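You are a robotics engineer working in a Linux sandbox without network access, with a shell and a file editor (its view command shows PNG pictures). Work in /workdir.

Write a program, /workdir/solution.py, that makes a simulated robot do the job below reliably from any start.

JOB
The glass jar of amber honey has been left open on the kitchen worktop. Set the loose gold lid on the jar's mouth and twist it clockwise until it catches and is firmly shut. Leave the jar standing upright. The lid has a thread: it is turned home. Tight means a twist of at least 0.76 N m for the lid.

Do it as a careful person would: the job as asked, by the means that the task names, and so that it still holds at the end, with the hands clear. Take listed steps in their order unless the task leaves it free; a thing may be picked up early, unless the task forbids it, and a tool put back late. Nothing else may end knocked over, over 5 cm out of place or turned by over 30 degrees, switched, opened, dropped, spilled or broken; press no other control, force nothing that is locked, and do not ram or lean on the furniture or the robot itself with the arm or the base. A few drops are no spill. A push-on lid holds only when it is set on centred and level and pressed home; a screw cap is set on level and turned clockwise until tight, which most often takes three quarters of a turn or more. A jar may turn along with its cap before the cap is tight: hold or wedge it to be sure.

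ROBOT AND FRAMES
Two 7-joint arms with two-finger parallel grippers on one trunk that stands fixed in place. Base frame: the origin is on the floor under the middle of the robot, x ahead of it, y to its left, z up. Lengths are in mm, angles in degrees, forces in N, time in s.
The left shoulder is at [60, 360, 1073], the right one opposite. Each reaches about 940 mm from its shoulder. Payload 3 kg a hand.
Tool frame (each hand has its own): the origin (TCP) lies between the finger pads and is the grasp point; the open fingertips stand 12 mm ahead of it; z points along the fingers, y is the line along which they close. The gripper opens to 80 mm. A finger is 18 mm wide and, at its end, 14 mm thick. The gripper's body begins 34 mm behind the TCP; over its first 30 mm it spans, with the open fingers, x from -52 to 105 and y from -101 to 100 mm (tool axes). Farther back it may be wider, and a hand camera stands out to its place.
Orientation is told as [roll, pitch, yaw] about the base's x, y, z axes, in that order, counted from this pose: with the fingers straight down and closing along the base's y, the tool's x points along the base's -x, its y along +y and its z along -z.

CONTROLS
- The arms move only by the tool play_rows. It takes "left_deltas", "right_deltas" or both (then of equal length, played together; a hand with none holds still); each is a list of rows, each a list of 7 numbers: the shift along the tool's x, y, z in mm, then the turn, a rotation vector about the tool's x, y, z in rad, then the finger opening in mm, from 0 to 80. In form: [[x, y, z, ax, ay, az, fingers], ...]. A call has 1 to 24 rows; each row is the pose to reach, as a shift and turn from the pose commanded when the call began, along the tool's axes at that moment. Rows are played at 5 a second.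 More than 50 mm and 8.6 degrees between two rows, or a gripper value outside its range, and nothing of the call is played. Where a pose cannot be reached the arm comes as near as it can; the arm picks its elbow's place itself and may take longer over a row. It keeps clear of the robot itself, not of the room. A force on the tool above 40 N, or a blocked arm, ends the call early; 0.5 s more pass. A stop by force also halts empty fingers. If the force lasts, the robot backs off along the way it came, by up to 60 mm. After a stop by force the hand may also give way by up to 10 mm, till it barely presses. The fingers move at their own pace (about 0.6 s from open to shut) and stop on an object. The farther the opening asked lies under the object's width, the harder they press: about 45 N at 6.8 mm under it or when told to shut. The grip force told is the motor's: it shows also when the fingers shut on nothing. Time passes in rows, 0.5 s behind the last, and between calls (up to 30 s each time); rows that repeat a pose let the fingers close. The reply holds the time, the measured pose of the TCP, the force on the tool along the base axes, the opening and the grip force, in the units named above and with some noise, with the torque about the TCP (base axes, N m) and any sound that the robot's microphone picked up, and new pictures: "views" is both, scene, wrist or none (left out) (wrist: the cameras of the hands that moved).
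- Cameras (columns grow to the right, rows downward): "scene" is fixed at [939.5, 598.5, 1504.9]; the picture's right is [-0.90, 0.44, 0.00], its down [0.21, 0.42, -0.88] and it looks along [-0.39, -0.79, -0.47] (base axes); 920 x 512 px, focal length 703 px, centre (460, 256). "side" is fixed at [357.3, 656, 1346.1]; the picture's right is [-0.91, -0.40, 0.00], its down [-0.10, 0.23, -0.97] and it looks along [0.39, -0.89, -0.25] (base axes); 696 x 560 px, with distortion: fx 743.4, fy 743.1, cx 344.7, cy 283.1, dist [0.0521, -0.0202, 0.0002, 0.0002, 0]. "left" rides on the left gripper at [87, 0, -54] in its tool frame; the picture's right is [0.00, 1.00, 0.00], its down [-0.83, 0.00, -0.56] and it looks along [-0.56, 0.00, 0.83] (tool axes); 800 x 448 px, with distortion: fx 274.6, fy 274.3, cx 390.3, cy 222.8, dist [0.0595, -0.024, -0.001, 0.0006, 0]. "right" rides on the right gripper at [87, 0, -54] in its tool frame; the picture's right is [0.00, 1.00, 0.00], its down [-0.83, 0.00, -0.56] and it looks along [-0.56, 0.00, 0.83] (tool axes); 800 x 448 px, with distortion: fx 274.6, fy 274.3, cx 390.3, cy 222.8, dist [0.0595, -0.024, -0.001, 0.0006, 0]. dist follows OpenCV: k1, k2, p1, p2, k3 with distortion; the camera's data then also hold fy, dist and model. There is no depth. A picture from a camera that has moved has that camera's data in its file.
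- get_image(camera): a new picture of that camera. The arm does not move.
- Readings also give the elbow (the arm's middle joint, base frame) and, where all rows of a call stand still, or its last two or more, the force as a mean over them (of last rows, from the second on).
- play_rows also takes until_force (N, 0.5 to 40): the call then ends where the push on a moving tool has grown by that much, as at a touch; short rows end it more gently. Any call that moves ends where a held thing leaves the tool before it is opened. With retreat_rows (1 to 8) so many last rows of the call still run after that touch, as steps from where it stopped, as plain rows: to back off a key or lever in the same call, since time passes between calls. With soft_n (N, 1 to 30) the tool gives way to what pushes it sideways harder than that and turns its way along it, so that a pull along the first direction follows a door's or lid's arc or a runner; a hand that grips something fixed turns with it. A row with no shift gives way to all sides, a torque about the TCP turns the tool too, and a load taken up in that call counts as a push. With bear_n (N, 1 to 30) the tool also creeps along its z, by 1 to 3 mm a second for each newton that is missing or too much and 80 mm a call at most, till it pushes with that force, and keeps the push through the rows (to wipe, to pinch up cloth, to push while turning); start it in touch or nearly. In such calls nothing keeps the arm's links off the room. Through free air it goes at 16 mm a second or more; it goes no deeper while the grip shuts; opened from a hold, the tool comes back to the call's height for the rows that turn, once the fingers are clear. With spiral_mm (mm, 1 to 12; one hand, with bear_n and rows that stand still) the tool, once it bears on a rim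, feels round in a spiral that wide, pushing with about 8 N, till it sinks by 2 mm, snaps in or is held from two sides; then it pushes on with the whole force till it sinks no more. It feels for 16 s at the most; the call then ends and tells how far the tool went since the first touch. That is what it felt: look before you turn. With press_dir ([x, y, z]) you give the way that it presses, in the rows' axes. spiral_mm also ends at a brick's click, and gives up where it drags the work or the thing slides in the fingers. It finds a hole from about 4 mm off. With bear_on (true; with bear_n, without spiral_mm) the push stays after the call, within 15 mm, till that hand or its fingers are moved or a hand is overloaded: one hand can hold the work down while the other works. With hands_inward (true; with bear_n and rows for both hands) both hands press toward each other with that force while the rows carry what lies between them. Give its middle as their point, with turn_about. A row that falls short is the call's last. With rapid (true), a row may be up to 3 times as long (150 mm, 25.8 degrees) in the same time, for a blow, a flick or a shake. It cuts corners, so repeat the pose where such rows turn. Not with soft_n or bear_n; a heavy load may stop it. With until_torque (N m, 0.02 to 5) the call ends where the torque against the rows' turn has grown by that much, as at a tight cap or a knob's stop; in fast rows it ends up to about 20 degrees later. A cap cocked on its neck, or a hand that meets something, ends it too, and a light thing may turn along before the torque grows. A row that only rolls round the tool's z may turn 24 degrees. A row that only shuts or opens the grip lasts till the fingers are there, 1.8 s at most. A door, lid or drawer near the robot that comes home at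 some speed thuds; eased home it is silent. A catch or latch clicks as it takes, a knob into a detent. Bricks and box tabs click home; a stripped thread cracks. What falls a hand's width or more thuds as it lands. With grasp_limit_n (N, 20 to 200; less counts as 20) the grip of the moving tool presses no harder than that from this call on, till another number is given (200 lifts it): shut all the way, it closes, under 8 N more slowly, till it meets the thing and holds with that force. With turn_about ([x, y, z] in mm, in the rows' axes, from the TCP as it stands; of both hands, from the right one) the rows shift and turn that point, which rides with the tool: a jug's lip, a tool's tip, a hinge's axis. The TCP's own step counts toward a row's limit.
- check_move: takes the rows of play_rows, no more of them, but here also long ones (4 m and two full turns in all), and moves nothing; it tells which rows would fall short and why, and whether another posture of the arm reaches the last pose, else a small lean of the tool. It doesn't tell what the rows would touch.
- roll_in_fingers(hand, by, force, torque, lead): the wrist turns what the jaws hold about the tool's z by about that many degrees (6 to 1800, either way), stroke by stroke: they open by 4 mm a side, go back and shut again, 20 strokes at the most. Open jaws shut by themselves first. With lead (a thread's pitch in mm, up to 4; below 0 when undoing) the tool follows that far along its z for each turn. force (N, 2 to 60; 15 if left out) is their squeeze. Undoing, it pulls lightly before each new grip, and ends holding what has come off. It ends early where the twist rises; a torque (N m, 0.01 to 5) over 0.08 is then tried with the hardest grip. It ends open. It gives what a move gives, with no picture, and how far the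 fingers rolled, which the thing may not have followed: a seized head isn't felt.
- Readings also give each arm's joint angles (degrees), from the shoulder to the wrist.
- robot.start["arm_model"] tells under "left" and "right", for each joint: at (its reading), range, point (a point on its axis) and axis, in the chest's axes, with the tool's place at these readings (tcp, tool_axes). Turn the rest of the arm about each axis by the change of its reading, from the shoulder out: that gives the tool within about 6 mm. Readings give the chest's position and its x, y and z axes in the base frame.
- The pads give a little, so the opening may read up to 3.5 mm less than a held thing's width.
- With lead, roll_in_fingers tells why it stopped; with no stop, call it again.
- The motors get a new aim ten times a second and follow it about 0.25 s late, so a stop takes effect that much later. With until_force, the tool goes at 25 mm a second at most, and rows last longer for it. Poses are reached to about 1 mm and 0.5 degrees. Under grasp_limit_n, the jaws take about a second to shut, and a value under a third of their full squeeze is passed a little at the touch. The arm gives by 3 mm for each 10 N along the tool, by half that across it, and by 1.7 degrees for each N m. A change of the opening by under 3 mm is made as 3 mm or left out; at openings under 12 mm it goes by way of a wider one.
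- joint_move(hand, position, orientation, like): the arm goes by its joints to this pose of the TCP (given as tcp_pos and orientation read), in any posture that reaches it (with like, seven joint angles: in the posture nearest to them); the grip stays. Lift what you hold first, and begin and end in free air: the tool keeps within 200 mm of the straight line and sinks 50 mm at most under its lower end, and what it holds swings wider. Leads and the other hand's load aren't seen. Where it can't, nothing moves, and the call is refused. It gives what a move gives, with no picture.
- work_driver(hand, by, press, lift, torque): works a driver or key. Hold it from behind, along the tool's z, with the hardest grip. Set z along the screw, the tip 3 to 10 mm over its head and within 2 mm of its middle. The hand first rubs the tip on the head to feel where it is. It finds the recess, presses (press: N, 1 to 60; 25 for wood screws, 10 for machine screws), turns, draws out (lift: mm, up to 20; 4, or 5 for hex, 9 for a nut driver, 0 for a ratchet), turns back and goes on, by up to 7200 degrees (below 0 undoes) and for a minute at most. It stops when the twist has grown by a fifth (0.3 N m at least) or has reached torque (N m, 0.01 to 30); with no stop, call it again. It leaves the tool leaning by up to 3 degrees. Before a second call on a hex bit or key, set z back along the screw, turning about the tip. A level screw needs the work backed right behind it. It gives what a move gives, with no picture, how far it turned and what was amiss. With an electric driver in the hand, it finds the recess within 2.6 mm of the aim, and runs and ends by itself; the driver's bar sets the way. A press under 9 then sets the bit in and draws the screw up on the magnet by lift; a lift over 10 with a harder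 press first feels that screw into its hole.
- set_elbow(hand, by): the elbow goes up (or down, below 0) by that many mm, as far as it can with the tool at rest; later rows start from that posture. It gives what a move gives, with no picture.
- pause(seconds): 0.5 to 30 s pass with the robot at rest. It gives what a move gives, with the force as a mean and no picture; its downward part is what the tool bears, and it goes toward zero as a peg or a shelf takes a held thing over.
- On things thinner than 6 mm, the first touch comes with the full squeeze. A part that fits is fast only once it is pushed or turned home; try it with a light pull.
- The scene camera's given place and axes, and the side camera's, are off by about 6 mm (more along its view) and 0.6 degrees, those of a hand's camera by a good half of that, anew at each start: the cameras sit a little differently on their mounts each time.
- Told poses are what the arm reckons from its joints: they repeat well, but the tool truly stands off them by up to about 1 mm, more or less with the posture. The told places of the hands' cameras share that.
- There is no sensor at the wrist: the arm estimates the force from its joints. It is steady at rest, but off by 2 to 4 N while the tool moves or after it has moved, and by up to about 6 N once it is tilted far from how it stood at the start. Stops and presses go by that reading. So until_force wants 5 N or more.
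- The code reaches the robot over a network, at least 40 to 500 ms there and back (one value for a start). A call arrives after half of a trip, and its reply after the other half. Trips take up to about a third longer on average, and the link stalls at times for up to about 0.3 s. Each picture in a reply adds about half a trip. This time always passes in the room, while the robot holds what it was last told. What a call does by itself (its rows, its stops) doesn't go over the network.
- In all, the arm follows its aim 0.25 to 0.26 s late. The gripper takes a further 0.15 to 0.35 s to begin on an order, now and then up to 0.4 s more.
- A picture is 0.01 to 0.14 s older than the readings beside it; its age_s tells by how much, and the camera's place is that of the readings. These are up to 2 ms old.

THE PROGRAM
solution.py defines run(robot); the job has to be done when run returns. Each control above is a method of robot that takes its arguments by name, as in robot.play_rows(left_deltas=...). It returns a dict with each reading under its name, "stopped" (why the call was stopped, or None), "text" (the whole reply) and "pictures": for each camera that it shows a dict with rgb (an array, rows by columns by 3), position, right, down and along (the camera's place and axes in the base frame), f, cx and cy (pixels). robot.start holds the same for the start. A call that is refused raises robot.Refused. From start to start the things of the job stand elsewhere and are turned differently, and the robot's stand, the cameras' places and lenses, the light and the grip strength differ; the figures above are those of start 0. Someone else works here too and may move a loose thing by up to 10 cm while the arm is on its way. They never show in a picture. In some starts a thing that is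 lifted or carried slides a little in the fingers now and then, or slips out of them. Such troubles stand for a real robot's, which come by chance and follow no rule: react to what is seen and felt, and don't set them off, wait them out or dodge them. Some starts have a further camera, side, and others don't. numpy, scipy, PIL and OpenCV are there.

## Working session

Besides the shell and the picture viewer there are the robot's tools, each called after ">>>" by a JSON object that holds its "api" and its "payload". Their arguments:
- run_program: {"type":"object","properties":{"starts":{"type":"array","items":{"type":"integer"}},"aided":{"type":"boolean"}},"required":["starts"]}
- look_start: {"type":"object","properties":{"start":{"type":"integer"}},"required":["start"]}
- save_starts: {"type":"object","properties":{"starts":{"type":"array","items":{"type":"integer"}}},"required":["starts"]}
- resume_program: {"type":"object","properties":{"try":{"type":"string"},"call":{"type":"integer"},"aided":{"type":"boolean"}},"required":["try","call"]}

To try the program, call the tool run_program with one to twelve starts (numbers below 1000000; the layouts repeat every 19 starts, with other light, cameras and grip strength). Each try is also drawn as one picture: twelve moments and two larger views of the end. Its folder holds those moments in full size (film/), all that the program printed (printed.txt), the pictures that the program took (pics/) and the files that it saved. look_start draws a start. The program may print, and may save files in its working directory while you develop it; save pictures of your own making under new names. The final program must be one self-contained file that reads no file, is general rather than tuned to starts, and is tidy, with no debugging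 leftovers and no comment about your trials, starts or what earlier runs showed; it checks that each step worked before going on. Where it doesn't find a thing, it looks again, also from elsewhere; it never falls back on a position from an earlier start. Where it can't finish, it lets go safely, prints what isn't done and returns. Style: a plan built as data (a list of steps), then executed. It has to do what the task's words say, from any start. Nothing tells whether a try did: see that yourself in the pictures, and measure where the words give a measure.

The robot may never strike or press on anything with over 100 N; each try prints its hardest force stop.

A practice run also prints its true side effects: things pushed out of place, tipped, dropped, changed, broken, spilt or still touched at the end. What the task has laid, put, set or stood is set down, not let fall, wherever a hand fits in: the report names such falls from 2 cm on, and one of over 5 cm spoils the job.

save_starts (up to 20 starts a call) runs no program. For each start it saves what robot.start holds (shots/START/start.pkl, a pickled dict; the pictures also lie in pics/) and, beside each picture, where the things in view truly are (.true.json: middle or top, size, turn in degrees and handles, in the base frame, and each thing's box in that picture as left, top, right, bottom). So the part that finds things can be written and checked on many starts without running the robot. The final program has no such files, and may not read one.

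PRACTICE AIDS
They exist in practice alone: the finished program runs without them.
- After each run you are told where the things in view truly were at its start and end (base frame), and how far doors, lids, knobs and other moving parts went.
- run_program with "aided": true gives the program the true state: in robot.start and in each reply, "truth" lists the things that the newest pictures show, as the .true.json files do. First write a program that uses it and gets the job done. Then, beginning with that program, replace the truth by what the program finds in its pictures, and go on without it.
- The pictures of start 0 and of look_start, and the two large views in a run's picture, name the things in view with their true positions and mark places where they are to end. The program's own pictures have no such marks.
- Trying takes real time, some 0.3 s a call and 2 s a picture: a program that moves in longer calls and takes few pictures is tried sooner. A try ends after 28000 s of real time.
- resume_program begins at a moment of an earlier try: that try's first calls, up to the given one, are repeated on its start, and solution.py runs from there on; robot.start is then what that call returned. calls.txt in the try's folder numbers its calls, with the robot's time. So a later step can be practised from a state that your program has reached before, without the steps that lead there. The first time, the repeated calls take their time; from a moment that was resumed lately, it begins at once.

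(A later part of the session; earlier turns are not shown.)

>>> {"api": "run_program", "payload": {"starts": [0,1,2,3,4,5,6,7,8,9], "aided": true}}

```text
start 0: the program ran to its end; ended at 21 s after 13 calls; force stops 0; side effects: none; picture: runs/008_start0/film.png
truly, at the start (base frame, mm): honey jar middle [755.0, -74.0, 958.0], turned 10.0 degrees; lid middle [888.0, 230.0, 1111.0], turned -100.0 degrees; shelf stable milk carton middle [888.0, 230.0, 1011.0], turned -100.0 degrees; lid middle [822.0, 40.0, 917.0], turned 90.0 degrees
truly, at the end (base frame, mm): honey jar middle [755.0, -74.0, 958.0], turned 10.0 degrees; lid middle [888.0, 230.0, 1111.0], turned -100.0 degrees; shelf stable milk carton middle [888.0, 230.0, 1011.0], turned -100.0 degrees; lid middle [822.0, 40.0, 917.0], turned 90.0 degrees
truly, parts that move: kettle lid turns from 0 (shut) to 82 (open) degrees: -0 at the start, -0 to -0 on the way, -0 at the end; kettle switch turns from 0 (shut) to 14 (open) degrees: 0 at the start, 0 to 0 on the way, 0 at the end
     2.0 left  [ 500.   170.1 1249.9   -0.1   10.1] err [ 0.   0.1 -0.1 -0.1  0.1] F [ 1.4 -0.2  0.6] Tz 0.01 w 79.9 0.0 elbow [  23.  352. 1397.] [] 
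     2.0 right [ 499.1 -170.5 1250.2   -0.1   10. ] err [-0.9 -0.5  0.2 -0.1 -0. ] F [ 0.3 -0.1 -1.7] Tz 0.04 w 79.9 0.1 elbow [  20. -349. 1397.] [] 
908.7173737484461 618.0
     7.8 left  [ 740.2  200.1 1218.4  -84.8    0.1] err [ 0.2  0.1 -0.3  0.2  0.1] F [ 0.  -0.3  1.9] Tz 0.1 w 79.9 0.1 elbow [ 297.  310. 1293.] [] 
     7.8 right [ 740.6 -199.2 1218.9   85.1    0.2] err [0.6 0.8 0.2 0.1 0.2] F [ 0.3 -0.2 -1.6] Tz 0.03 w 79.9 0.0 elbow [ 298. -311. 1291.] [] 
    12.9 left  [ 809.9  149.7 1209.3 -195.2  -35.3] err [-0.1 -0.3  0.6 -0.2 -0.3] F [-0.2 -2.8  1.3] Tz 0.17 w 79.9 0.0 elbow [ 256.  334. 1333.] [] 
    12.9 right [ 810.5 -150.4 1208.3  194.9  -35.1] err [ 0.5 -0.4 -0.4 -0.1 -0.1] F [-0.3 -0.9  0.1] Tz 0.16 w 79.9 0.2 elbow [ 257. -336. 1332.] [] 
    19.3 left  [ 638.   239.9 1185.6  -37.9   15.8] err [ 20.  -10.1   6.9 -12.9  -4.2] F [ 0.6 -1.   1.1] Tz 0.11 w 79.9 0.0 elbow [ 122.  348. 1393.] [] 
    19.3 right [ 637.9 -240.2 1184.9   38.    16.3] err [19.9  9.8  6.2 13.  -3.7] F [ 2.3 -0.3 -0.3] Tz -0.03 w 79.9 0.1 elbow [ 121. -348. 1394.] [] 
    20.6 left  [ 618.   249.9 1178.5  -25.2   20.1] err [ 0.  -0.1 -0.2 -0.2  0.1] F [0.8 0.1 2.7] Tz -0.04 w 79.9 0.0 elbow [  87.  351. 1398.] [] 
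    20.6 right [ 618.2 -249.6 1178.8   25.1   19.7] err [ 0.2  0.4  0.1  0.1 -0.3] F [ 1.5 -0.3 -0.7] Tz 0.06 w 79.9 0.0 elbow [  88. -350. 1398.] []

start 1: the program ran to its end; ended at 19 s after 13 calls; force stops 0; side effects: none; picture: runs/008_start1/film.png
truly, at the start (base frame, mm): honey jar middle [726.0, -59.0, 958.0], turned -179.0 degrees; lid middle [838.0, 230.0, 1111.0], turned -100.0 degrees; shelf stable milk carton middle [838.0, 230.0, 1011.0], turned -100.0 degrees; lid middle [730.0, 106.0, 917.0], turned 90.0 degrees; kettle lid middle [1029.0, 65.0, 1125.0], turned to -0.0 degrees (shut 0.0, open 82.0); kettle switch middle [931.0, 12.0, 948.0], turned to 0.0 degrees (shut 0.0, open 14.0)
truly, at the end (base frame, mm): honey jar middle [726.0, -59.0, 958.0], turned -179.0 degrees; lid middle [838.0, 230.0, 1111.0], turned -100.0 degrees; shelf stable milk carton middle [838.0, 230.0, 1011.0], turned -100.0 degrees; lid middle [730.0, 106.0, 917.0], turned 90.0 degrees; tumbler middle [950.0, -264.0, 956.0], turned 90.0 degrees
truly, parts that move: kettle lid turns from 0 (shut) to 82 (open) degrees: -0 at the start, -0 to -0 on the way, -0 at the end; kettle switch turns from 0 (shut) to 14 (open) degrees: 0 at the start, 0 to 0 on the way, 0 at the end
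     1.8 left  [ 499.4  170.1 1249.9   -0.1   10.3] err [-0.6  0.1 -0.1 -0.1  0.3] F [ 1.3  1.3 -1.2] Tz 0.13 w 80.0 0.0 elbow [  21.  353. 1397.] [] 
     1.8 right [ 499.7 -170.6 1250.1   -0.     9.8] err [-0.3 -0.6  0.1 -0.  -0.2] F [0.4 0.  0.2] Tz -0.02 w 80.0 0.0 elbow [  25. -357. 1398.] [] 
902.4876419600245 570.0
     7.3 left  [ 719.9  200.4 1211.5  -85.1    0. ] err [-0.1  0.4 -1.  -0.1  0. ] F [-0.2 -1.4 -0.1] Tz -0.05 w 80.0 0.1 elbow [ 266.  316. 1322.] [] 
     7.3 right [ 720.3 -200.  1212.9   85.1    0.3] err [0.3 0.  0.4 0.1 0.3] F [ 1.1 -0.7  0. ] Tz -0.06 w 80.0 0.1 elbow [ 264. -314. 1324.] [] 
    11.8 left  [ 810.6  150.1 1202.6 -194.8  -35.1] err [ 0.6  0.1  0.1  0.2 -0.1] F [-0.7 -0.1 -0.3] Tz 0.03 w 80.0 0.0 elbow [ 257.  335. 1332.] [] 
    11.8 right [ 810.2 -150.1 1201.9  195.   -34.9] err [ 0.2 -0.1 -0.6 -0.   0.1] F [ 0.2 -0.3 -0.2] Tz -0.01 w 80.0 0.1 elbow [ 256. -332. 1333.] [] 
    17.5 left  [ 593.9  239.5 1179.   -37.6   16.1] err [ 23.9 -10.5   6.5 -12.6  -3.9] F [2.  0.5 0.5] Tz -0.15 w 80.0 0.1 elbow [  78.  351. 1399.] [] 
    17.5 right [ 593.6 -239.2 1178.8   37.7   15.9] err [23.6 10.8  6.3 12.7 -4.1] F [ 1.6 -0.2  0.7] Tz -0.05 w 80.0 0.0 elbow [  79. -353. 1399.] [] 
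    18.9 left  [ 570.5  251.  1172.6  -25.5   20. ] err [ 0.5  1.   0.1 -0.5  0. ] F [ 1.7 -0.8 -0.9] Tz -0.02 w 80.0 0.2 elbow [  41.  353. 1399.] [] 
    18.9 right [ 570.4 -250.4 1173.4   25.2   19.9] err [ 0.4 -0.4  0.9  0.2 -0.1] F [1.2 0.3 0.1] Tz -0.02 w 80.0 0.1 elbow [  41. -356. 1399.] []

start 2: the program ran to its end; ended at 21 s after 13 calls; force stops 0; side effects: none; picture: runs/008_start2/film.png
truly, at the start (base frame, mm): honey jar middle [799.0, -131.0, 958.0], turned -152.0 degrees; lid middle [838.0, 180.0, 1111.0], turned -100.0 degrees; shelf stable milk carton middle [838.0, 180.0, 1011.0], turned -100.0 degrees; lid middle [730.0, 71.0, 917.0], turned 90.0 degrees
truly, at the end (base frame, mm): honey jar middle [799.0, -131.0, 958.0], turned -152.0 degrees; lid middle [838.0, 180.0, 1111.0], turned -100.0 degrees; shelf stable milk carton middle [838.0, 180.0, 1011.0], turned -100.0 degrees; lid middle [730.0, 71.0, 917.0], turned 90.0 degrees
truly, parts that move: kettle lid turns from 0 (shut) to 82 (open) degrees: -0 at the start, -0 to -0 on the way, -0 at the end; kettle switch turns from 0 (shut) to 14 (open) degrees: 0 at the start, 0 to 0 on the way, 0 at the end
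     1.9 left  [ 500.2  169.5 1250.1    0.2   10. ] err [ 0.2 -0.5  0.1  0.2  0. ] F [0.5 1.  2.2] Tz -0.06 w 80.1 0.0 elbow [  26.  360. 1398.] [] 
     1.9 right [ 499.2 -170.5 1250.4    0.     9.8] err [-0.8 -0.5  0.4  0.  -0.2] F [-0.2 -1.  -1. ] Tz -0.04 w 80.1 0.0 elbow [  19. -342. 1396.] [] 
907.7006124700564 570.0
     7.9 left  [ 719.9  200.4 1217.6  -85.2    0.1] err [-0.1  0.4 -0.1 -0.2  0.1] F [ 0.1 -0.1 -0.6] Tz 0.27 w 80.1 0.0 elbow [ 265.  311. 1322.] [] 
     7.9 right [ 720.4 -199.9 1218.2   85.     0. ] err [0.4 0.1 0.5 0.  0. ] F [-0.6 -2.4 -0.9] Tz 0.02 w 80.1 0.0 elbow [ 268. -321. 1322.] [] 
    13.0 left  [ 809.5  149.5 1206.9 -195.   -34.6] err [-0.5 -0.5 -0.8  0.   0.4] F [ 3.1  0.7 -0.3] Tz -0.07 w 80.1 0.0 elbow [ 255.  329. 1333.] [] 
    13.0 right [ 810.2 -149.8 1207.   194.8  -34.7] err [ 0.2  0.2 -0.7 -0.2  0.3] F [ 0.8  0.7 -2.5] Tz -0.18 w 80.1 0.0 elbow [ 260. -341. 1331.] [] 
    19.3 left  [ 594.5  240.  1183.1  -37.8   16.2] err [ 24.5 -10.    5.4 -12.8  -3.8] F [ 1.  -1.   1.4] Tz 0.0 w 80.1 0.0 elbow [  79.  354. 1399.] [] 
    19.3 right [ 594.9 -240.4 1183.3   38.1   16.1] err [24.9  9.6  5.6 13.1 -3.9] F [-2.  -1.1 -0.6] Tz -0.07 w 80.1 0.1 elbow [  78. -347. 1399.] [] 
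    20.6 left  [ 569.5  250.2 1177.7  -25.2   20.2] err [-0.5  0.2 -0.  -0.2  0.2] F [-1.5  0.4 -0.7] Tz -0.04 w 80.1 0.1 elbow [  41.  362. 1399.] [] 
    20.6 right [ 569.  -250.9 1178.4   25.2   20.1] err [-1.  -0.9  0.7  0.2  0.1] F [-0.9  0.7 -1.1] Tz -0.12 w 80.1 0.1 elbow [  37. -345. 1398.] []

start 3: the program ran to its end; ended at 22 s after 13 calls; force stops 0; side effects: none; picture: runs/008_start3/film.png
truly, at the start (base frame, mm): honey jar middle [803.0, 113.0, 958.0], turned -7.0 degrees; lid middle [788.0, 230.0, 1111.0], turned -100.0 degrees; shelf stable milk carton middle [788.0, 230.0, 1011.0], turned -100.0 degrees; lid middle [680.0, 140.0, 917.0], turned 90.0 degrees
truly, at the end (base frame, mm): honey jar middle [803.0, 113.0, 958.0], turned -7.0 degrees; lid middle [788.0, 230.0, 1111.0], turned -100.0 degrees; shelf stable milk carton middle [788.0, 230.0, 1011.0], turned -100.0 degrees; lid middle [680.0, 140.0, 917.0], turned 90.0 degrees; tumbler middle [900.0, -230.0, 956.0], turned 90.0 degrees
truly, parts that move: kettle lid turns from 0 (shut) to 82 (open) degrees: -0 at the start, -0 to -0 on the way, -0 at the end; kettle switch turns from 0 (shut) to 14 (open) degrees: 0 at the start, 0 to 0 on the way, 0 at the end
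     2.0 left  [ 499.6  169.5 1249.8    0.2   10.1] err [-0.4 -0.5 -0.2  0.2  0.1] F [-0.3  0.8  0.2] Tz -0.02 w 80.0 0.0 elbow [  20.  346. 1397.] [] 
     2.0 right [ 500.  -170.2 1249.8    0.     9.9] err [ 0.  -0.2 -0.2  0.  -0.1] F [ 0.1  2.  -0.5] Tz 0.01 w 80.0 0.0 elbow [  27. -362. 1398.] [] 
909.6089669251304 524.0
     8.3 left  [ 674.2  200.3 1219.5  -85.2    0.1] err [ 0.2  0.3 -0.1 -0.2  0.1] F [-0.9 -1.2  0.7] Tz 0.0 w 80.0 0.1 elbow [ 217.  326. 1357.] [] 
     8.3 right [ 674.1 -199.8 1219.6   85.2   -0.2] err [ 0.1  0.2 -0.   0.2 -0.2] F [ 0.   1.8 -0.2] Tz 0.16 w 80.0 0.0 elbow [ 214. -318. 1358.] [] 
    13.2 left  [ 774.3  149.8 1210.2 -194.9  -35.1] err [ 0.3 -0.2  0.6  0.1 -0.1] F [-1.9  0.9  1.2] Tz -0.17 w 80.0 0.0 elbow [ 222.  335. 1355.] [] 
    13.2 right [ 774.2 -150.5 1211.   194.7  -35. ] err [ 0.2 -0.5  1.4 -0.3  0. ] F [ 0.1  3.7 -0.3] Tz -0.15 w 80.0 0.1 elbow [ 219. -326. 1356.] [] 
    19.5 left  [ 548.5  240.4 1185.3  -38.1   16. ] err [ 24.5  -9.6   5.7 -13.1  -4. ] F [-1.   0.3  0. ] Tz -0.08 w 80.0 0.1 elbow [  33.  350. 1398.] [] 
    19.5 right [ 547.6 -240.  1184.4   38.    16.2] err [23.6 10.   4.8 13.  -3.8] F [ 1.5  0.3 -0.7] Tz 0.2 w 80.0 0.0 elbow [  35. -368. 1399.] [] 
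    20.8 left  [ 523.4  250.2 1179.8  -25.1   20.2] err [-0.6  0.2  0.2 -0.1  0.2] F [-0.8 -1.7  1. ] Tz -0.05 w 80.0 0.2 elbow [ -10.  346. 1392.] [] 
    20.8 right [ 524.5 -250.  1180.    25.1   19.9] err [ 0.5  0.   0.4  0.1 -0.1] F [ 0.8  2.2 -0.2] Tz 0.02 w 80.0 0.2 elbow [  -4. -369. 1393.] []

start 4: the program ran to its end; ended at 19 s after 13 calls; force stops 0; side effects: none; picture: runs/008_start4/film.png
truly, at the start (base frame, mm): honey jar middle [806.0, 76.0, 958.0], turned 72.0 degrees; lid middle [838.0, 230.0, 1111.0], turned -100.0 degrees; shelf stable milk carton middle [838.0, 230.0, 1011.0], turned -100.0 degrees; lid middle [688.0, 40.0, 917.0], turned 90.0 degrees
truly, at the end (base frame, mm): honey jar middle [806.0, 76.0, 958.0], turned 72.0 degrees; lid middle [838.0, 230.0, 1111.0], turned -100.0 degrees; shelf stable milk carton middle [838.0, 230.0, 1011.0], turned -100.0 degrees; lid middle [688.0, 40.0, 917.0], turned 90.0 degrees; tumbler middle [908.0, -330.0, 956.0], turned 90.0 degrees
truly, parts that move: kettle lid turns from 0 (shut) to 82 (open) degrees: -0 at the start, -0 to -0 on the way, -0 at the end; kettle switch turns from 0 (shut) to 14 (open) degrees: 0 at the start, 0 to 0 on the way, 0 at the end
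     1.8 left  [ 500.   170.1 1249.7    0.1   10. ] err [ 0.   0.1 -0.3  0.1  0. ] F [ 2.  -0.7 -0.6] Tz -0.05 w 80.0 0.0 elbow [  23.  353. 1397.] [] 
     1.8 right [ 499.4 -170.1 1249.5   -0.2    9.9] err [-0.6 -0.1 -0.5 -0.2 -0.1] F [ 0.6  1.6 -0.7] Tz 0.09 w 80.0 0.0 elbow [  21. -350. 1397.] [] 
909.7682140642987 566.0
     7.3 left  [ 715.3  199.4 1219.7  -85.2    0.1] err [-0.7 -0.6 -0.1 -0.2  0.1] F [ 0.3 -0.7  0.2] Tz -0.04 w 80.0 0.1 elbow [ 263.  315. 1325.] [] 
     7.3 right [ 716.2 -199.7 1220.7   85.3   -0.1] err [ 0.2  0.3  0.9  0.3 -0.1] F [ 1.8 -0.1 -0.8] Tz 0.05 w 80.0 0.0 elbow [ 264. -317. 1324.] [] 
    11.8 left  [ 811.3  151.  1210.  -194.7  -34.9] err [1.3 1.  0.2 0.3 0.1] F [1.  0.2 0. ] Tz -0.14 w 80.0 0.1 elbow [ 257.  333. 1332.] [] 
    11.8 right [ 810.6 -150.9 1210.   194.8  -35.1] err [ 0.6 -0.9  0.2 -0.2 -0.1] F [-0.5 -0.6 -2.8] Tz 0.09 w 80.0 0.1 elbow [ 257. -336. 1332.] [] 
    17.6 left  [ 589.6  240.  1184.9  -38.4   16.5] err [ 23.6 -10.    5.1 -13.4  -3.5] F [ 0.3 -1.   0.2] Tz -0.03 w 80.0 0.0 elbow [  74.  352. 1399.] [] 
    17.6 right [ 589.5 -239.9 1186.    37.9   16.1] err [23.5 10.1  6.2 12.9 -3.9] F [ 0.8  0.1 -1.8] Tz 0.12 w 80.0 0.1 elbow [  74. -350. 1399.] [] 
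    18.8 left  [ 566.2  250.3 1179.6  -24.9   20. ] err [ 0.2  0.3 -0.2  0.1  0. ] F [-0.3 -1.   0.6] Tz -0.02 w 80.0 0.2 elbow [  35.  353. 1399.] [] 
    18.8 right [ 566.1 -249.7 1180.2   25.    19.7] err [ 0.1  0.3  0.4 -0.  -0.3] F [-0.4 -0.6 -1.3] Tz 0.06 w 80.0 0.1 elbow [  36. -350. 1399.] []

start 5: the program ran to its end; ended at 19 s after 13 calls; force stops 0; side effects: none; picture: runs/008_start5/film.png
truly, at the start (base frame, mm): honey jar middle [600.0, -65.0, 958.0], turned 179.0 degrees; lid middle [738.0, 230.0, 1111.0], turned -100.0 degrees; wall cupboard light button middle [833.0, 400.0, 1406.0], slid to -0.0 (shut 0.0, open 2.0); shelf stable milk carton middle [738.0, 230.0, 1011.0], turned -100.0 degrees; tumbler middle [719.0, -330.0, 956.0], turned 90.0 degrees; lid middle [847.0, -270.0, 1030.0], turned -80.0 degrees; lid middle [499.0, 40.0, 917.0], turned 90.0 degrees; kettle lid middle [928.0, 65.0, 1125.0], turned to -0.0 degrees (shut 0.0, open 82.0); cocoa tin middle [847.0, -270.0, 973.0], turned -80.0 degrees
truly, at the end (base frame, mm): honey jar middle [600.0, -65.0, 958.0], turned 179.0 degrees; lid middle [738.0, 230.0, 1111.0], turned -100.0 degrees; shelf stable milk carton middle [738.0, 230.0, 1011.0], turned -100.0 degrees; lid middle [499.0, 40.0, 917.0], turned 90.0 degrees; tumbler middle [719.0, -330.0, 956.0], turned 90.0 degrees; lid middle [847.0, -270.0, 1030.0], turned -80.0 degrees; cocoa tin middle [847.0, -270.0, 973.0], turned -80.0 degrees; wall cupboard light button middle [833.0, 400.0, 1406.0], slid to -0.0 (shut 0.0, open 2.0)
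truly, parts that move: wall cupboard light button slides from 0 (shut) to 2 (open) mm: -0 at the start, -0 to -0 on the way, -0 at the end; kettle lid turns from 0 (shut) to 82 (open) degrees: -0 at the start, -0 to -0 on the way, -0 at the end; kettle switch turns from 0 (shut) to 14 (open) degrees: 0 at the start, 0 to 0 on the way, 0 at the end
     1.6 left  [ 499.5  169.2 1249.9    0.1    9.9] err [-0.5 -0.8 -0.1  0.1 -0.1] F [1.4 0.2 2.1] Tz -0.1 w 80.1 0.1 elbow [  22.  349. 1397.] [] 
     1.6 right [ 499.9 -170.4 1250.5   -0.1    9.8] err [-0.1 -0.4  0.5 -0.1 -0.2] F [-1.4 -0.8  0.2] Tz 0.08 w 80.1 0.0 elbow [  21. -346. 1397.] [] 
914.514958737749 472.0
     7.0 left  [ 622.7  200.4 1225.   -85.     0.1] err [ 0.7  0.4  0.5 -0.   0.1] F [ 0.4 -0.1  0. ] Tz 0.09 w 80.1 0.1 elbow [ 164.  332. 1381.] [] 
     7.0 right [ 622.1 -200.2 1224.7   85.     0. ] err [ 0.1 -0.2  0.2  0.   0. ] F [-1.1 -0.4  2. ] Tz 0.0 w 80.1 0.0 elbow [ 162. -333. 1382.] [] 
    11.6 left  [ 722.   150.2 1215.1 -195.   -35.3] err [ 0.   0.2  0.6  0.  -0.3] F [2.9 1.3 0.2] Tz -0.06 w 80.1 0.0 elbow [ 169.  330. 1379.] [] 
    11.6 right [ 722.  -150.4 1214.3  195.   -34.9] err [ 0.  -0.4 -0.2  0.   0.1] F [-0.2 -1.8  0. ] Tz 0.05 w 80.1 0.0 elbow [ 170. -331. 1379.] [] 
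    17.4 left  [ 496.3  239.9 1190.7  -37.8   16.1] err [ 24.3 -10.1   6.2 -12.8  -3.9] F [0.3 0.1 0.3] Tz -0.06 w 80.1 0.1 elbow [ -19.  358. 1390.] [] 
    17.4 right [ 495.7 -239.3 1189.9   37.9   16.2] err [23.7 10.7  5.4 12.9 -3.8] F [-0.8  0.7  0.1] Tz 0.02 w 80.1 0.0 elbow [ -20. -355. 1390.] [] 
    18.6 left  [ 471.8  249.8 1184.3  -25.2   19.8] err [-0.2 -0.2 -0.2 -0.2 -0.2] F [0.7 0.3 0.2] Tz 0.04 w 80.1 0.0 elbow [ -61.  352. 1376.] [] 
    18.6 right [ 472.  -250.6 1184.4   25.1   20. ] err [ 0.  -0.6 -0.1  0.1  0. ] F [-0.3 -0.7 -0.3] Tz 0.05 w 80.1 0.0 elbow [ -62. -348. 1376.] []

start 6: the program ran to its end; ended at 20 s after 13 calls; force stops 0; side effects: none; picture: runs/008_start6/film.png
truly, at the start (base frame, mm): honey jar middle [823.0, 55.0, 958.0], turned 103.0 degrees; lid middle [838.0, 230.0, 1111.0], turned -100.0 degrees; shelf stable milk carton middle [838.0, 230.0, 1011.0], turned -100.0 degrees; lid middle [730.0, -2.0, 917.0], turned 90.0 degrees
truly, at the end (base frame, mm): honey jar middle [823.0, 55.0, 958.0], turned 103.0 degrees; lid middle [838.0, 230.0, 1111.0], turned -100.0 degrees; shelf stable milk carton middle [838.0, 230.0, 1011.0], turned -100.0 degrees; lid middle [730.0, -2.0, 917.0], turned 90.0 degrees
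truly, parts that move: kettle lid turns from 0 (shut) to 82 (open) degrees: -0 at the start, -0 to -0 on the way, -0 at the end; kettle switch turns from 0 (shut) to 14 (open) degrees: 0 at the start, 0 to 0 on the way, 0 at the end
     1.7 left  [ 499.5  169.9 1250.5    0.2   10.1] err [-0.5 -0.1  0.5  0.2  0.1] F [-1.4  0.4  1.3] Tz -0.02 w 80.0 0.1 elbow [  19.  346. 1397.] [] 
     1.7 right [ 499.6 -169.9 1249.7    0.2    9.8] err [-0.4  0.1 -0.3  0.2 -0.2] F [-1.3  0.1  0.4] Tz 0.09 w 80.0 0.1 elbow [  22. -349. 1397.] [] 
907.5855604254135 570.0
     7.5 left  [ 720.3  200.1 1216.6  -85.3   -0.2] err [ 0.3  0.1 -1.  -0.3 -0.2] F [-0.2  1.   0.9] Tz -0.03 w 80.0 0.0 elbow [ 270.  319. 1319.] [] 
     7.5 right [ 720.6 -200.2 1218.1   84.9    0.1] err [ 0.6 -0.2  0.5 -0.1  0.1] F [ 0.2 -0.3  0.5] Tz 0.09 w 80.0 0.0 elbow [ 267. -318. 1322.] [] 
    12.3 left  [ 810.7  150.1 1208.3 -194.9  -35.1] err [ 0.7  0.1  0.7  0.1 -0.1] F [0.  1.4 0.2] Tz -0.33 w 80.0 0.0 elbow [ 259.  339. 1331.] [] 
    12.3 right [ 810.  -151.4 1208.5  194.7  -34.7] err [ 0.  -1.4  0.9 -0.3  0.3] F [0.5 0.8 0.4] Tz -0.12 w 80.0 0.0 elbow [ 258. -337. 1332.] [] 
    18.4 left  [ 593.5  239.6 1182.9  -38.    16.2] err [ 23.5 -10.4   5.3 -13.   -3.8] F [0.8 0.4 0.1] Tz -0.04 w 80.0 0.0 elbow [  78.  348. 1399.] [] 
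    18.4 right [ 594.3 -240.4 1181.8   38.    16. ] err [24.3  9.6  4.2 13.  -4. ] F [ 0.4  1.4 -0.7] Tz 0.13 w 80.0 0.1 elbow [  79. -350. 1399.] [] 
    19.6 left  [ 570.   250.1 1177.8  -24.9   19.9] err [ 0.   0.1  0.2  0.1 -0.1] F [ 0.1 -0.4  0.8] Tz 0.01 w 80.0 0.1 elbow [  39.  347. 1399.] [] 
    19.6 right [ 569.8 -249.7 1177.8   25.2   20.1] err [-0.2  0.3  0.2  0.2  0.1] F [-1.   1.4  0.1] Tz -0.1 w 80.0 0.0 elbow [  39. -350. 1399.] []

start 7: the program ran to its end; ended at 24 s after 13 calls; force stops 0; side effects: none; picture: runs/008_start7/film.png
truly, at the start (base frame, mm): honey jar middle [705.0, -181.0, 958.0], turned -12.0 degrees; lid middle [838.0, 230.0, 1111.0], turned -100.0 degrees; shelf stable milk carton middle [838.0, 230.0, 1011.0], turned -100.0 degrees; lid middle [768.0, 40.0, 917.0], turned 90.0 degrees
truly, at the end (base frame, mm): honey jar middle [705.0, -181.0, 958.0], turned -12.0 degrees; lid middle [838.0, 230.0, 1111.0], turned -100.0 degrees; shelf stable milk carton middle [838.0, 230.0, 1011.0], turned -100.0 degrees; lid middle [768.0, 40.0, 917.0], turned 90.0 degrees
truly, parts that move: kettle lid turns from 0 (shut) to 82 (open) degrees: -0 at the start, -0 to -0 on the way, -0 at the end; kettle switch turns from 0 (shut) to 14 (open) degrees: 0 at the start, 0 to 0 on the way, 0 at the end
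     2.2 left  [ 499.7  170.1 1249.4   -0.     9.9] err [-0.3  0.1 -0.6 -0.  -0.1] F [-0.5 -0.8  0.6] Tz -0.04 w 79.9 0.1 elbow [  27.  363. 1398.] [] 
     2.2 right [ 499.4 -169.7 1250.    -0.2    9.8] err [-0.6  0.3  0.  -0.2 -0.2] F [ 0.8  0.6 -0.4] Tz -0.03 w 79.9 0.1 elbow [  21. -345. 1397.] [] 
906.3664426652786 570.0
     8.9 left  [ 720.2  200.4 1217.5  -85.1   -0.2] err [ 0.2  0.4  1.1 -0.1 -0.2] F [-1.  -1.2  1.4] Tz -0.12 w 79.9 0.1 elbow [ 266.  309. 1321.] [] 
     8.9 right [ 720.  -199.9 1217.    85.4    0. ] err [0.  0.1 0.6 0.4 0. ] F [-0.4  0.1  0.1] Tz 0.09 w 79.9 0.1 elbow [ 267. -319. 1322.] [] 
    14.4 left  [ 810.   150.2 1207.1 -194.8  -35. ] err [ 0.   0.2  0.7  0.2 -0. ] F [ 0.1 -0.1  2.2] Tz -0.02 w 79.9 0.1 elbow [ 254.  327. 1334.] [] 
    14.4 right [ 811.7 -149.7 1206.4  194.7  -34.9] err [ 1.7  0.3  0.  -0.3  0.1] F [ 0.1 -1.  -0.2] Tz 0.02 w 79.9 0.1 elbow [ 260. -339. 1330.] [] 
    21.3 left  [ 595.3  240.1 1180.6  -37.9   16.3] err [ 25.3  -9.9   4.2 -12.9  -3.7] F [ 0.2 -2.2  1. ] Tz 0.04 w 79.9 0.1 elbow [  80.  356. 1399.] [] 
    21.3 right [ 593.5 -240.9 1181.4   38.3   16.4] err [23.5  9.1  5.  13.3 -3.6] F [ 0.6 -0.5 -0.1] Tz 0.06 w 79.9 0.0 elbow [  77. -348. 1399.] [] 
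    22.8 left  [ 569.3  249.8 1177.2  -25.3   19.9] err [-0.7 -0.2  0.8 -0.3 -0.1] F [ 0.3 -0.7  1.3] Tz -0.02 w 79.9 0.0 elbow [  41.  364. 1399.] [] 
    22.8 right [ 570.1 -249.9 1177.6   24.9   19.7] err [ 0.1  0.1  1.2 -0.1 -0.3] F [-0.3  0.1 -0.9] Tz -0.02 w 79.9 0.2 elbow [  40. -347. 1399.] []

start 8: the program ran to its end; ended at 19 s after 13 calls; force stops 0; side effects: none; picture: runs/008_start8/film.png
truly, at the start (base frame, mm): honey jar middle [791.0, 65.0, 958.0], turned 39.0 degrees; lid middle [788.0, 230.0, 1111.0], turned -100.0 degrees; lid middle [570.0, 40.0, 917.0], turned 90.0 degrees; shelf stable milk carton middle [788.0, 230.0, 1011.0], turned -100.0 degrees; tumbler middle [790.0, -330.0, 956.0], turned 90.0 degrees
truly, at the end (base frame, mm): honey jar middle [791.0, 65.0, 958.0], turned 39.0 degrees; lid middle [788.0, 230.0, 1111.0], turned -100.0 degrees; shelf stable milk carton middle [788.0, 230.0, 1011.0], turned -100.0 degrees; lid middle [570.0, 40.0, 917.0], turned 90.0 degrees; tumbler middle [790.0, -330.0, 956.0], turned 90.0 degrees; lid middle [918.0, -270.0, 1030.0], turned -80.0 degrees; cocoa tin middle [918.0, -270.0, 973.0], turned -80.0 degrees
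truly, parts that move: kettle lid turns from 0 (shut) to 82 (open) degrees: -0 at the start, -0 to -0 on the way, -0 at the end; kettle switch turns from 0 (shut) to 14 (open) degrees: 0 at the start, 0 to 0 on the way, 0 at the end
     1.6 left  [ 500.   169.3 1249.7    0.    10.1] err [ 0.  -0.7 -0.3  0.   0.1] F [-0.5  0.1 -0.5] Tz -0.04 w 79.9 0.0 elbow [  19.  342. 1397.] [] 
     1.6 right [ 499.8 -170.5 1249.8   -0.2   10.1] err [-0.2 -0.5 -0.2 -0.2  0.1] F [ 0.2 -0.1 -0.5] Tz 0.04 w 79.9 0.1 elbow [  23. -353. 1397.] [] 
903.7915135105778 528.0
     7.0 left  [ 678.   200.3 1212.6  -84.9    0.2] err [ 0.   0.3 -1.2  0.1  0.2] F [ 0.6  0.4 -0.2] Tz -0.06 w 79.9 0.0 elbow [ 221.  327. 1356.] [] 
     7.0 right [ 678.3 -199.2 1213.1   85.1    0. ] err [ 0.3  0.8 -0.7  0.1  0. ] F [-0.4  0.7  0.5] Tz -0.12 w 79.9 0.1 elbow [ 218. -321. 1356.] [] 
    11.5 left  [ 777.9  150.6 1205.2 -195.1  -35.4] err [-0.1  0.6  1.4 -0.1 -0.4] F [ 0.4  0.3 -0.9] Tz -0.09 w 79.9 0.1 elbow [ 226.  338. 1354.] [] 
    11.5 right [ 777.7 -150.8 1203.9  195.1  -35. ] err [-0.3 -0.8  0.1  0.1 -0. ] F [-2.2  0.1  2.6] Tz -0.3 w 79.9 0.0 elbow [ 224. -332. 1354.] [] 
    17.3 left  [ 551.6  240.1 1180.8  -37.8   15.8] err [ 23.6  -9.9   7.  -12.8  -4.2] F [-1.   0.7  0.1] Tz -0.22 w 79.9 0.1 elbow [  37.  348. 1399.] [] 
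    17.3 right [ 551.4 -238.9 1180.2   37.8   15.8] err [23.4 11.1  6.4 12.8 -4.2] F [0.4 1.7 0.7] Tz -0.14 w 79.9 0.0 elbow [  38. -355. 1399.] [] 
    18.5 left  [ 528.3  249.5 1173.2  -25.2   20.2] err [ 0.3 -0.5 -0.6 -0.2  0.2] F [0.8 0.9 0.8] Tz -0.07 w 79.9 0.0 elbow [  -4.  344. 1393.] [] 
    18.5 right [ 528.8 -250.5 1173.9   25.2   20.2] err [ 0.8 -0.5  0.1  0.2  0.2] F [-0.8  2.   1.5] Tz -0.14 w 79.9 0.0 elbow [  -2. -355. 1394.] []

start 9: the program ran to its end; ended at 21 s after 13 calls; force stops 0; side effects: none; picture: runs/008_start9/film.png
truly, at the start (base frame, mm): honey jar middle [798.0, -79.0, 958.0], turned 23.0 degrees; lid middle [888.0, 230.0, 1111.0], turned -100.0 degrees; shelf stable milk carton middle [888.0, 230.0, 1011.0], turned -100.0 degrees; lid middle [662.0, 40.0, 917.0], turned 90.0 degrees
truly, at the end (base frame, mm): honey jar middle [798.0, -79.0, 958.0], turned 23.0 degrees; lid middle [888.0, 230.0, 1111.0], turned -100.0 degrees; shelf stable milk carton middle [888.0, 230.0, 1011.0], turned -100.0 degrees; lid middle [662.0, 40.0, 917.0], turned 90.0 degrees; tumbler middle [882.0, -330.0, 956.0], turned 90.0 degrees; lid middle [1010.0, -270.0, 1030.0], turned -80.0 degrees; cocoa tin middle [1010.0, -270.0, 973.0], turned -80.0 degrees
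truly, parts that move: kettle lid turns from 0 (shut) to 82 (open) degrees: -0 at the start, -0 to -0 on the way, -0 at the end; kettle switch turns from 0 (shut) to 14 (open) degrees: 0 at the start, 0 to 0 on the way, 0 at the end
     1.8 left  [ 499.7  170.1 1249.4   -0.1   10.2] err [-0.3  0.1 -0.6 -0.1  0.2] F [-0.3  0.2 -0.4] Tz 0.04 w 79.9 0.1 elbow [  21.  351. 1397.] [] 
     1.8 right [ 499.8 -170.1 1249.7   -0.2   10.1] err [-0.2 -0.1 -0.3 -0.2  0.1] F [0.  0.1 0.2] Tz 0.13 w 79.9 0.1 elbow [  23. -355. 1397.] [] 
912.8803229964268 618.0
     7.5 left  [ 740.7  200.2 1221.3  -84.9    0. ] err [ 0.7  0.2 -1.6  0.1  0. ] F [-1.2  1.1  0.5] Tz 0.16 w 79.9 0.1 elbow [ 299.  310. 1290.] [] 
     7.5 right [ 740.1 -199.6 1222.7   85.2    0. ] err [ 0.1  0.4 -0.2  0.2  0. ] F [ 0.3  1.5 -0.1] Tz 0.17 w 79.9 0.1 elbow [ 298. -308. 1291.] [] 
    12.4 left  [ 809.3  150.4 1214.2 -195.1  -35. ] err [-0.7  0.4  1.3 -0.1  0. ] F [-1.5  1.1 -0.4] Tz -0.25 w 79.9 0.1 elbow [ 256.  334. 1333.] [] 
    12.4 right [ 810.1 -150.  1213.2  194.8  -34.7] err [ 0.1  0.   0.3 -0.2  0.3] F [ 0.2 -1.8 -0.6] Tz 0.21 w 79.9 0.0 elbow [ 256. -331. 1333.] [] 
    18.6 left  [ 638.5  239.7 1188.4  -37.9   16.2] err [ 20.5 -10.3   5.5 -12.9  -3.8] F [-2.2 -0.3 -0.6] Tz 0.07 w 79.9 0.0 elbow [ 122.  348. 1393.] [] 
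    18.6 right [ 638.  -240.7 1187.8   38.2   15.9] err [20.   9.3  4.9 13.2 -4.1] F [-0.1  0.5 -0.1] Tz 0.13 w 79.9 0.1 elbow [ 122. -349. 1393.] [] 
    19.9 left  [ 617.6  249.6 1183.   -25.1   19.7] err [-0.4 -0.4  0.1 -0.1 -0.3] F [ 1.6  1.4 -0.1] Tz -0.13 w 79.9 0.0 elbow [  87.  351. 1398.] [] 
    19.9 right [ 618.9 -249.3 1183.6   25.    20.2] err [ 0.9  0.7  0.7 -0.   0.2] F [-0.3  0.3  0.4] Tz 0.06 w 79.9 0.0 elbow [  87. -353. 1398.] []
```

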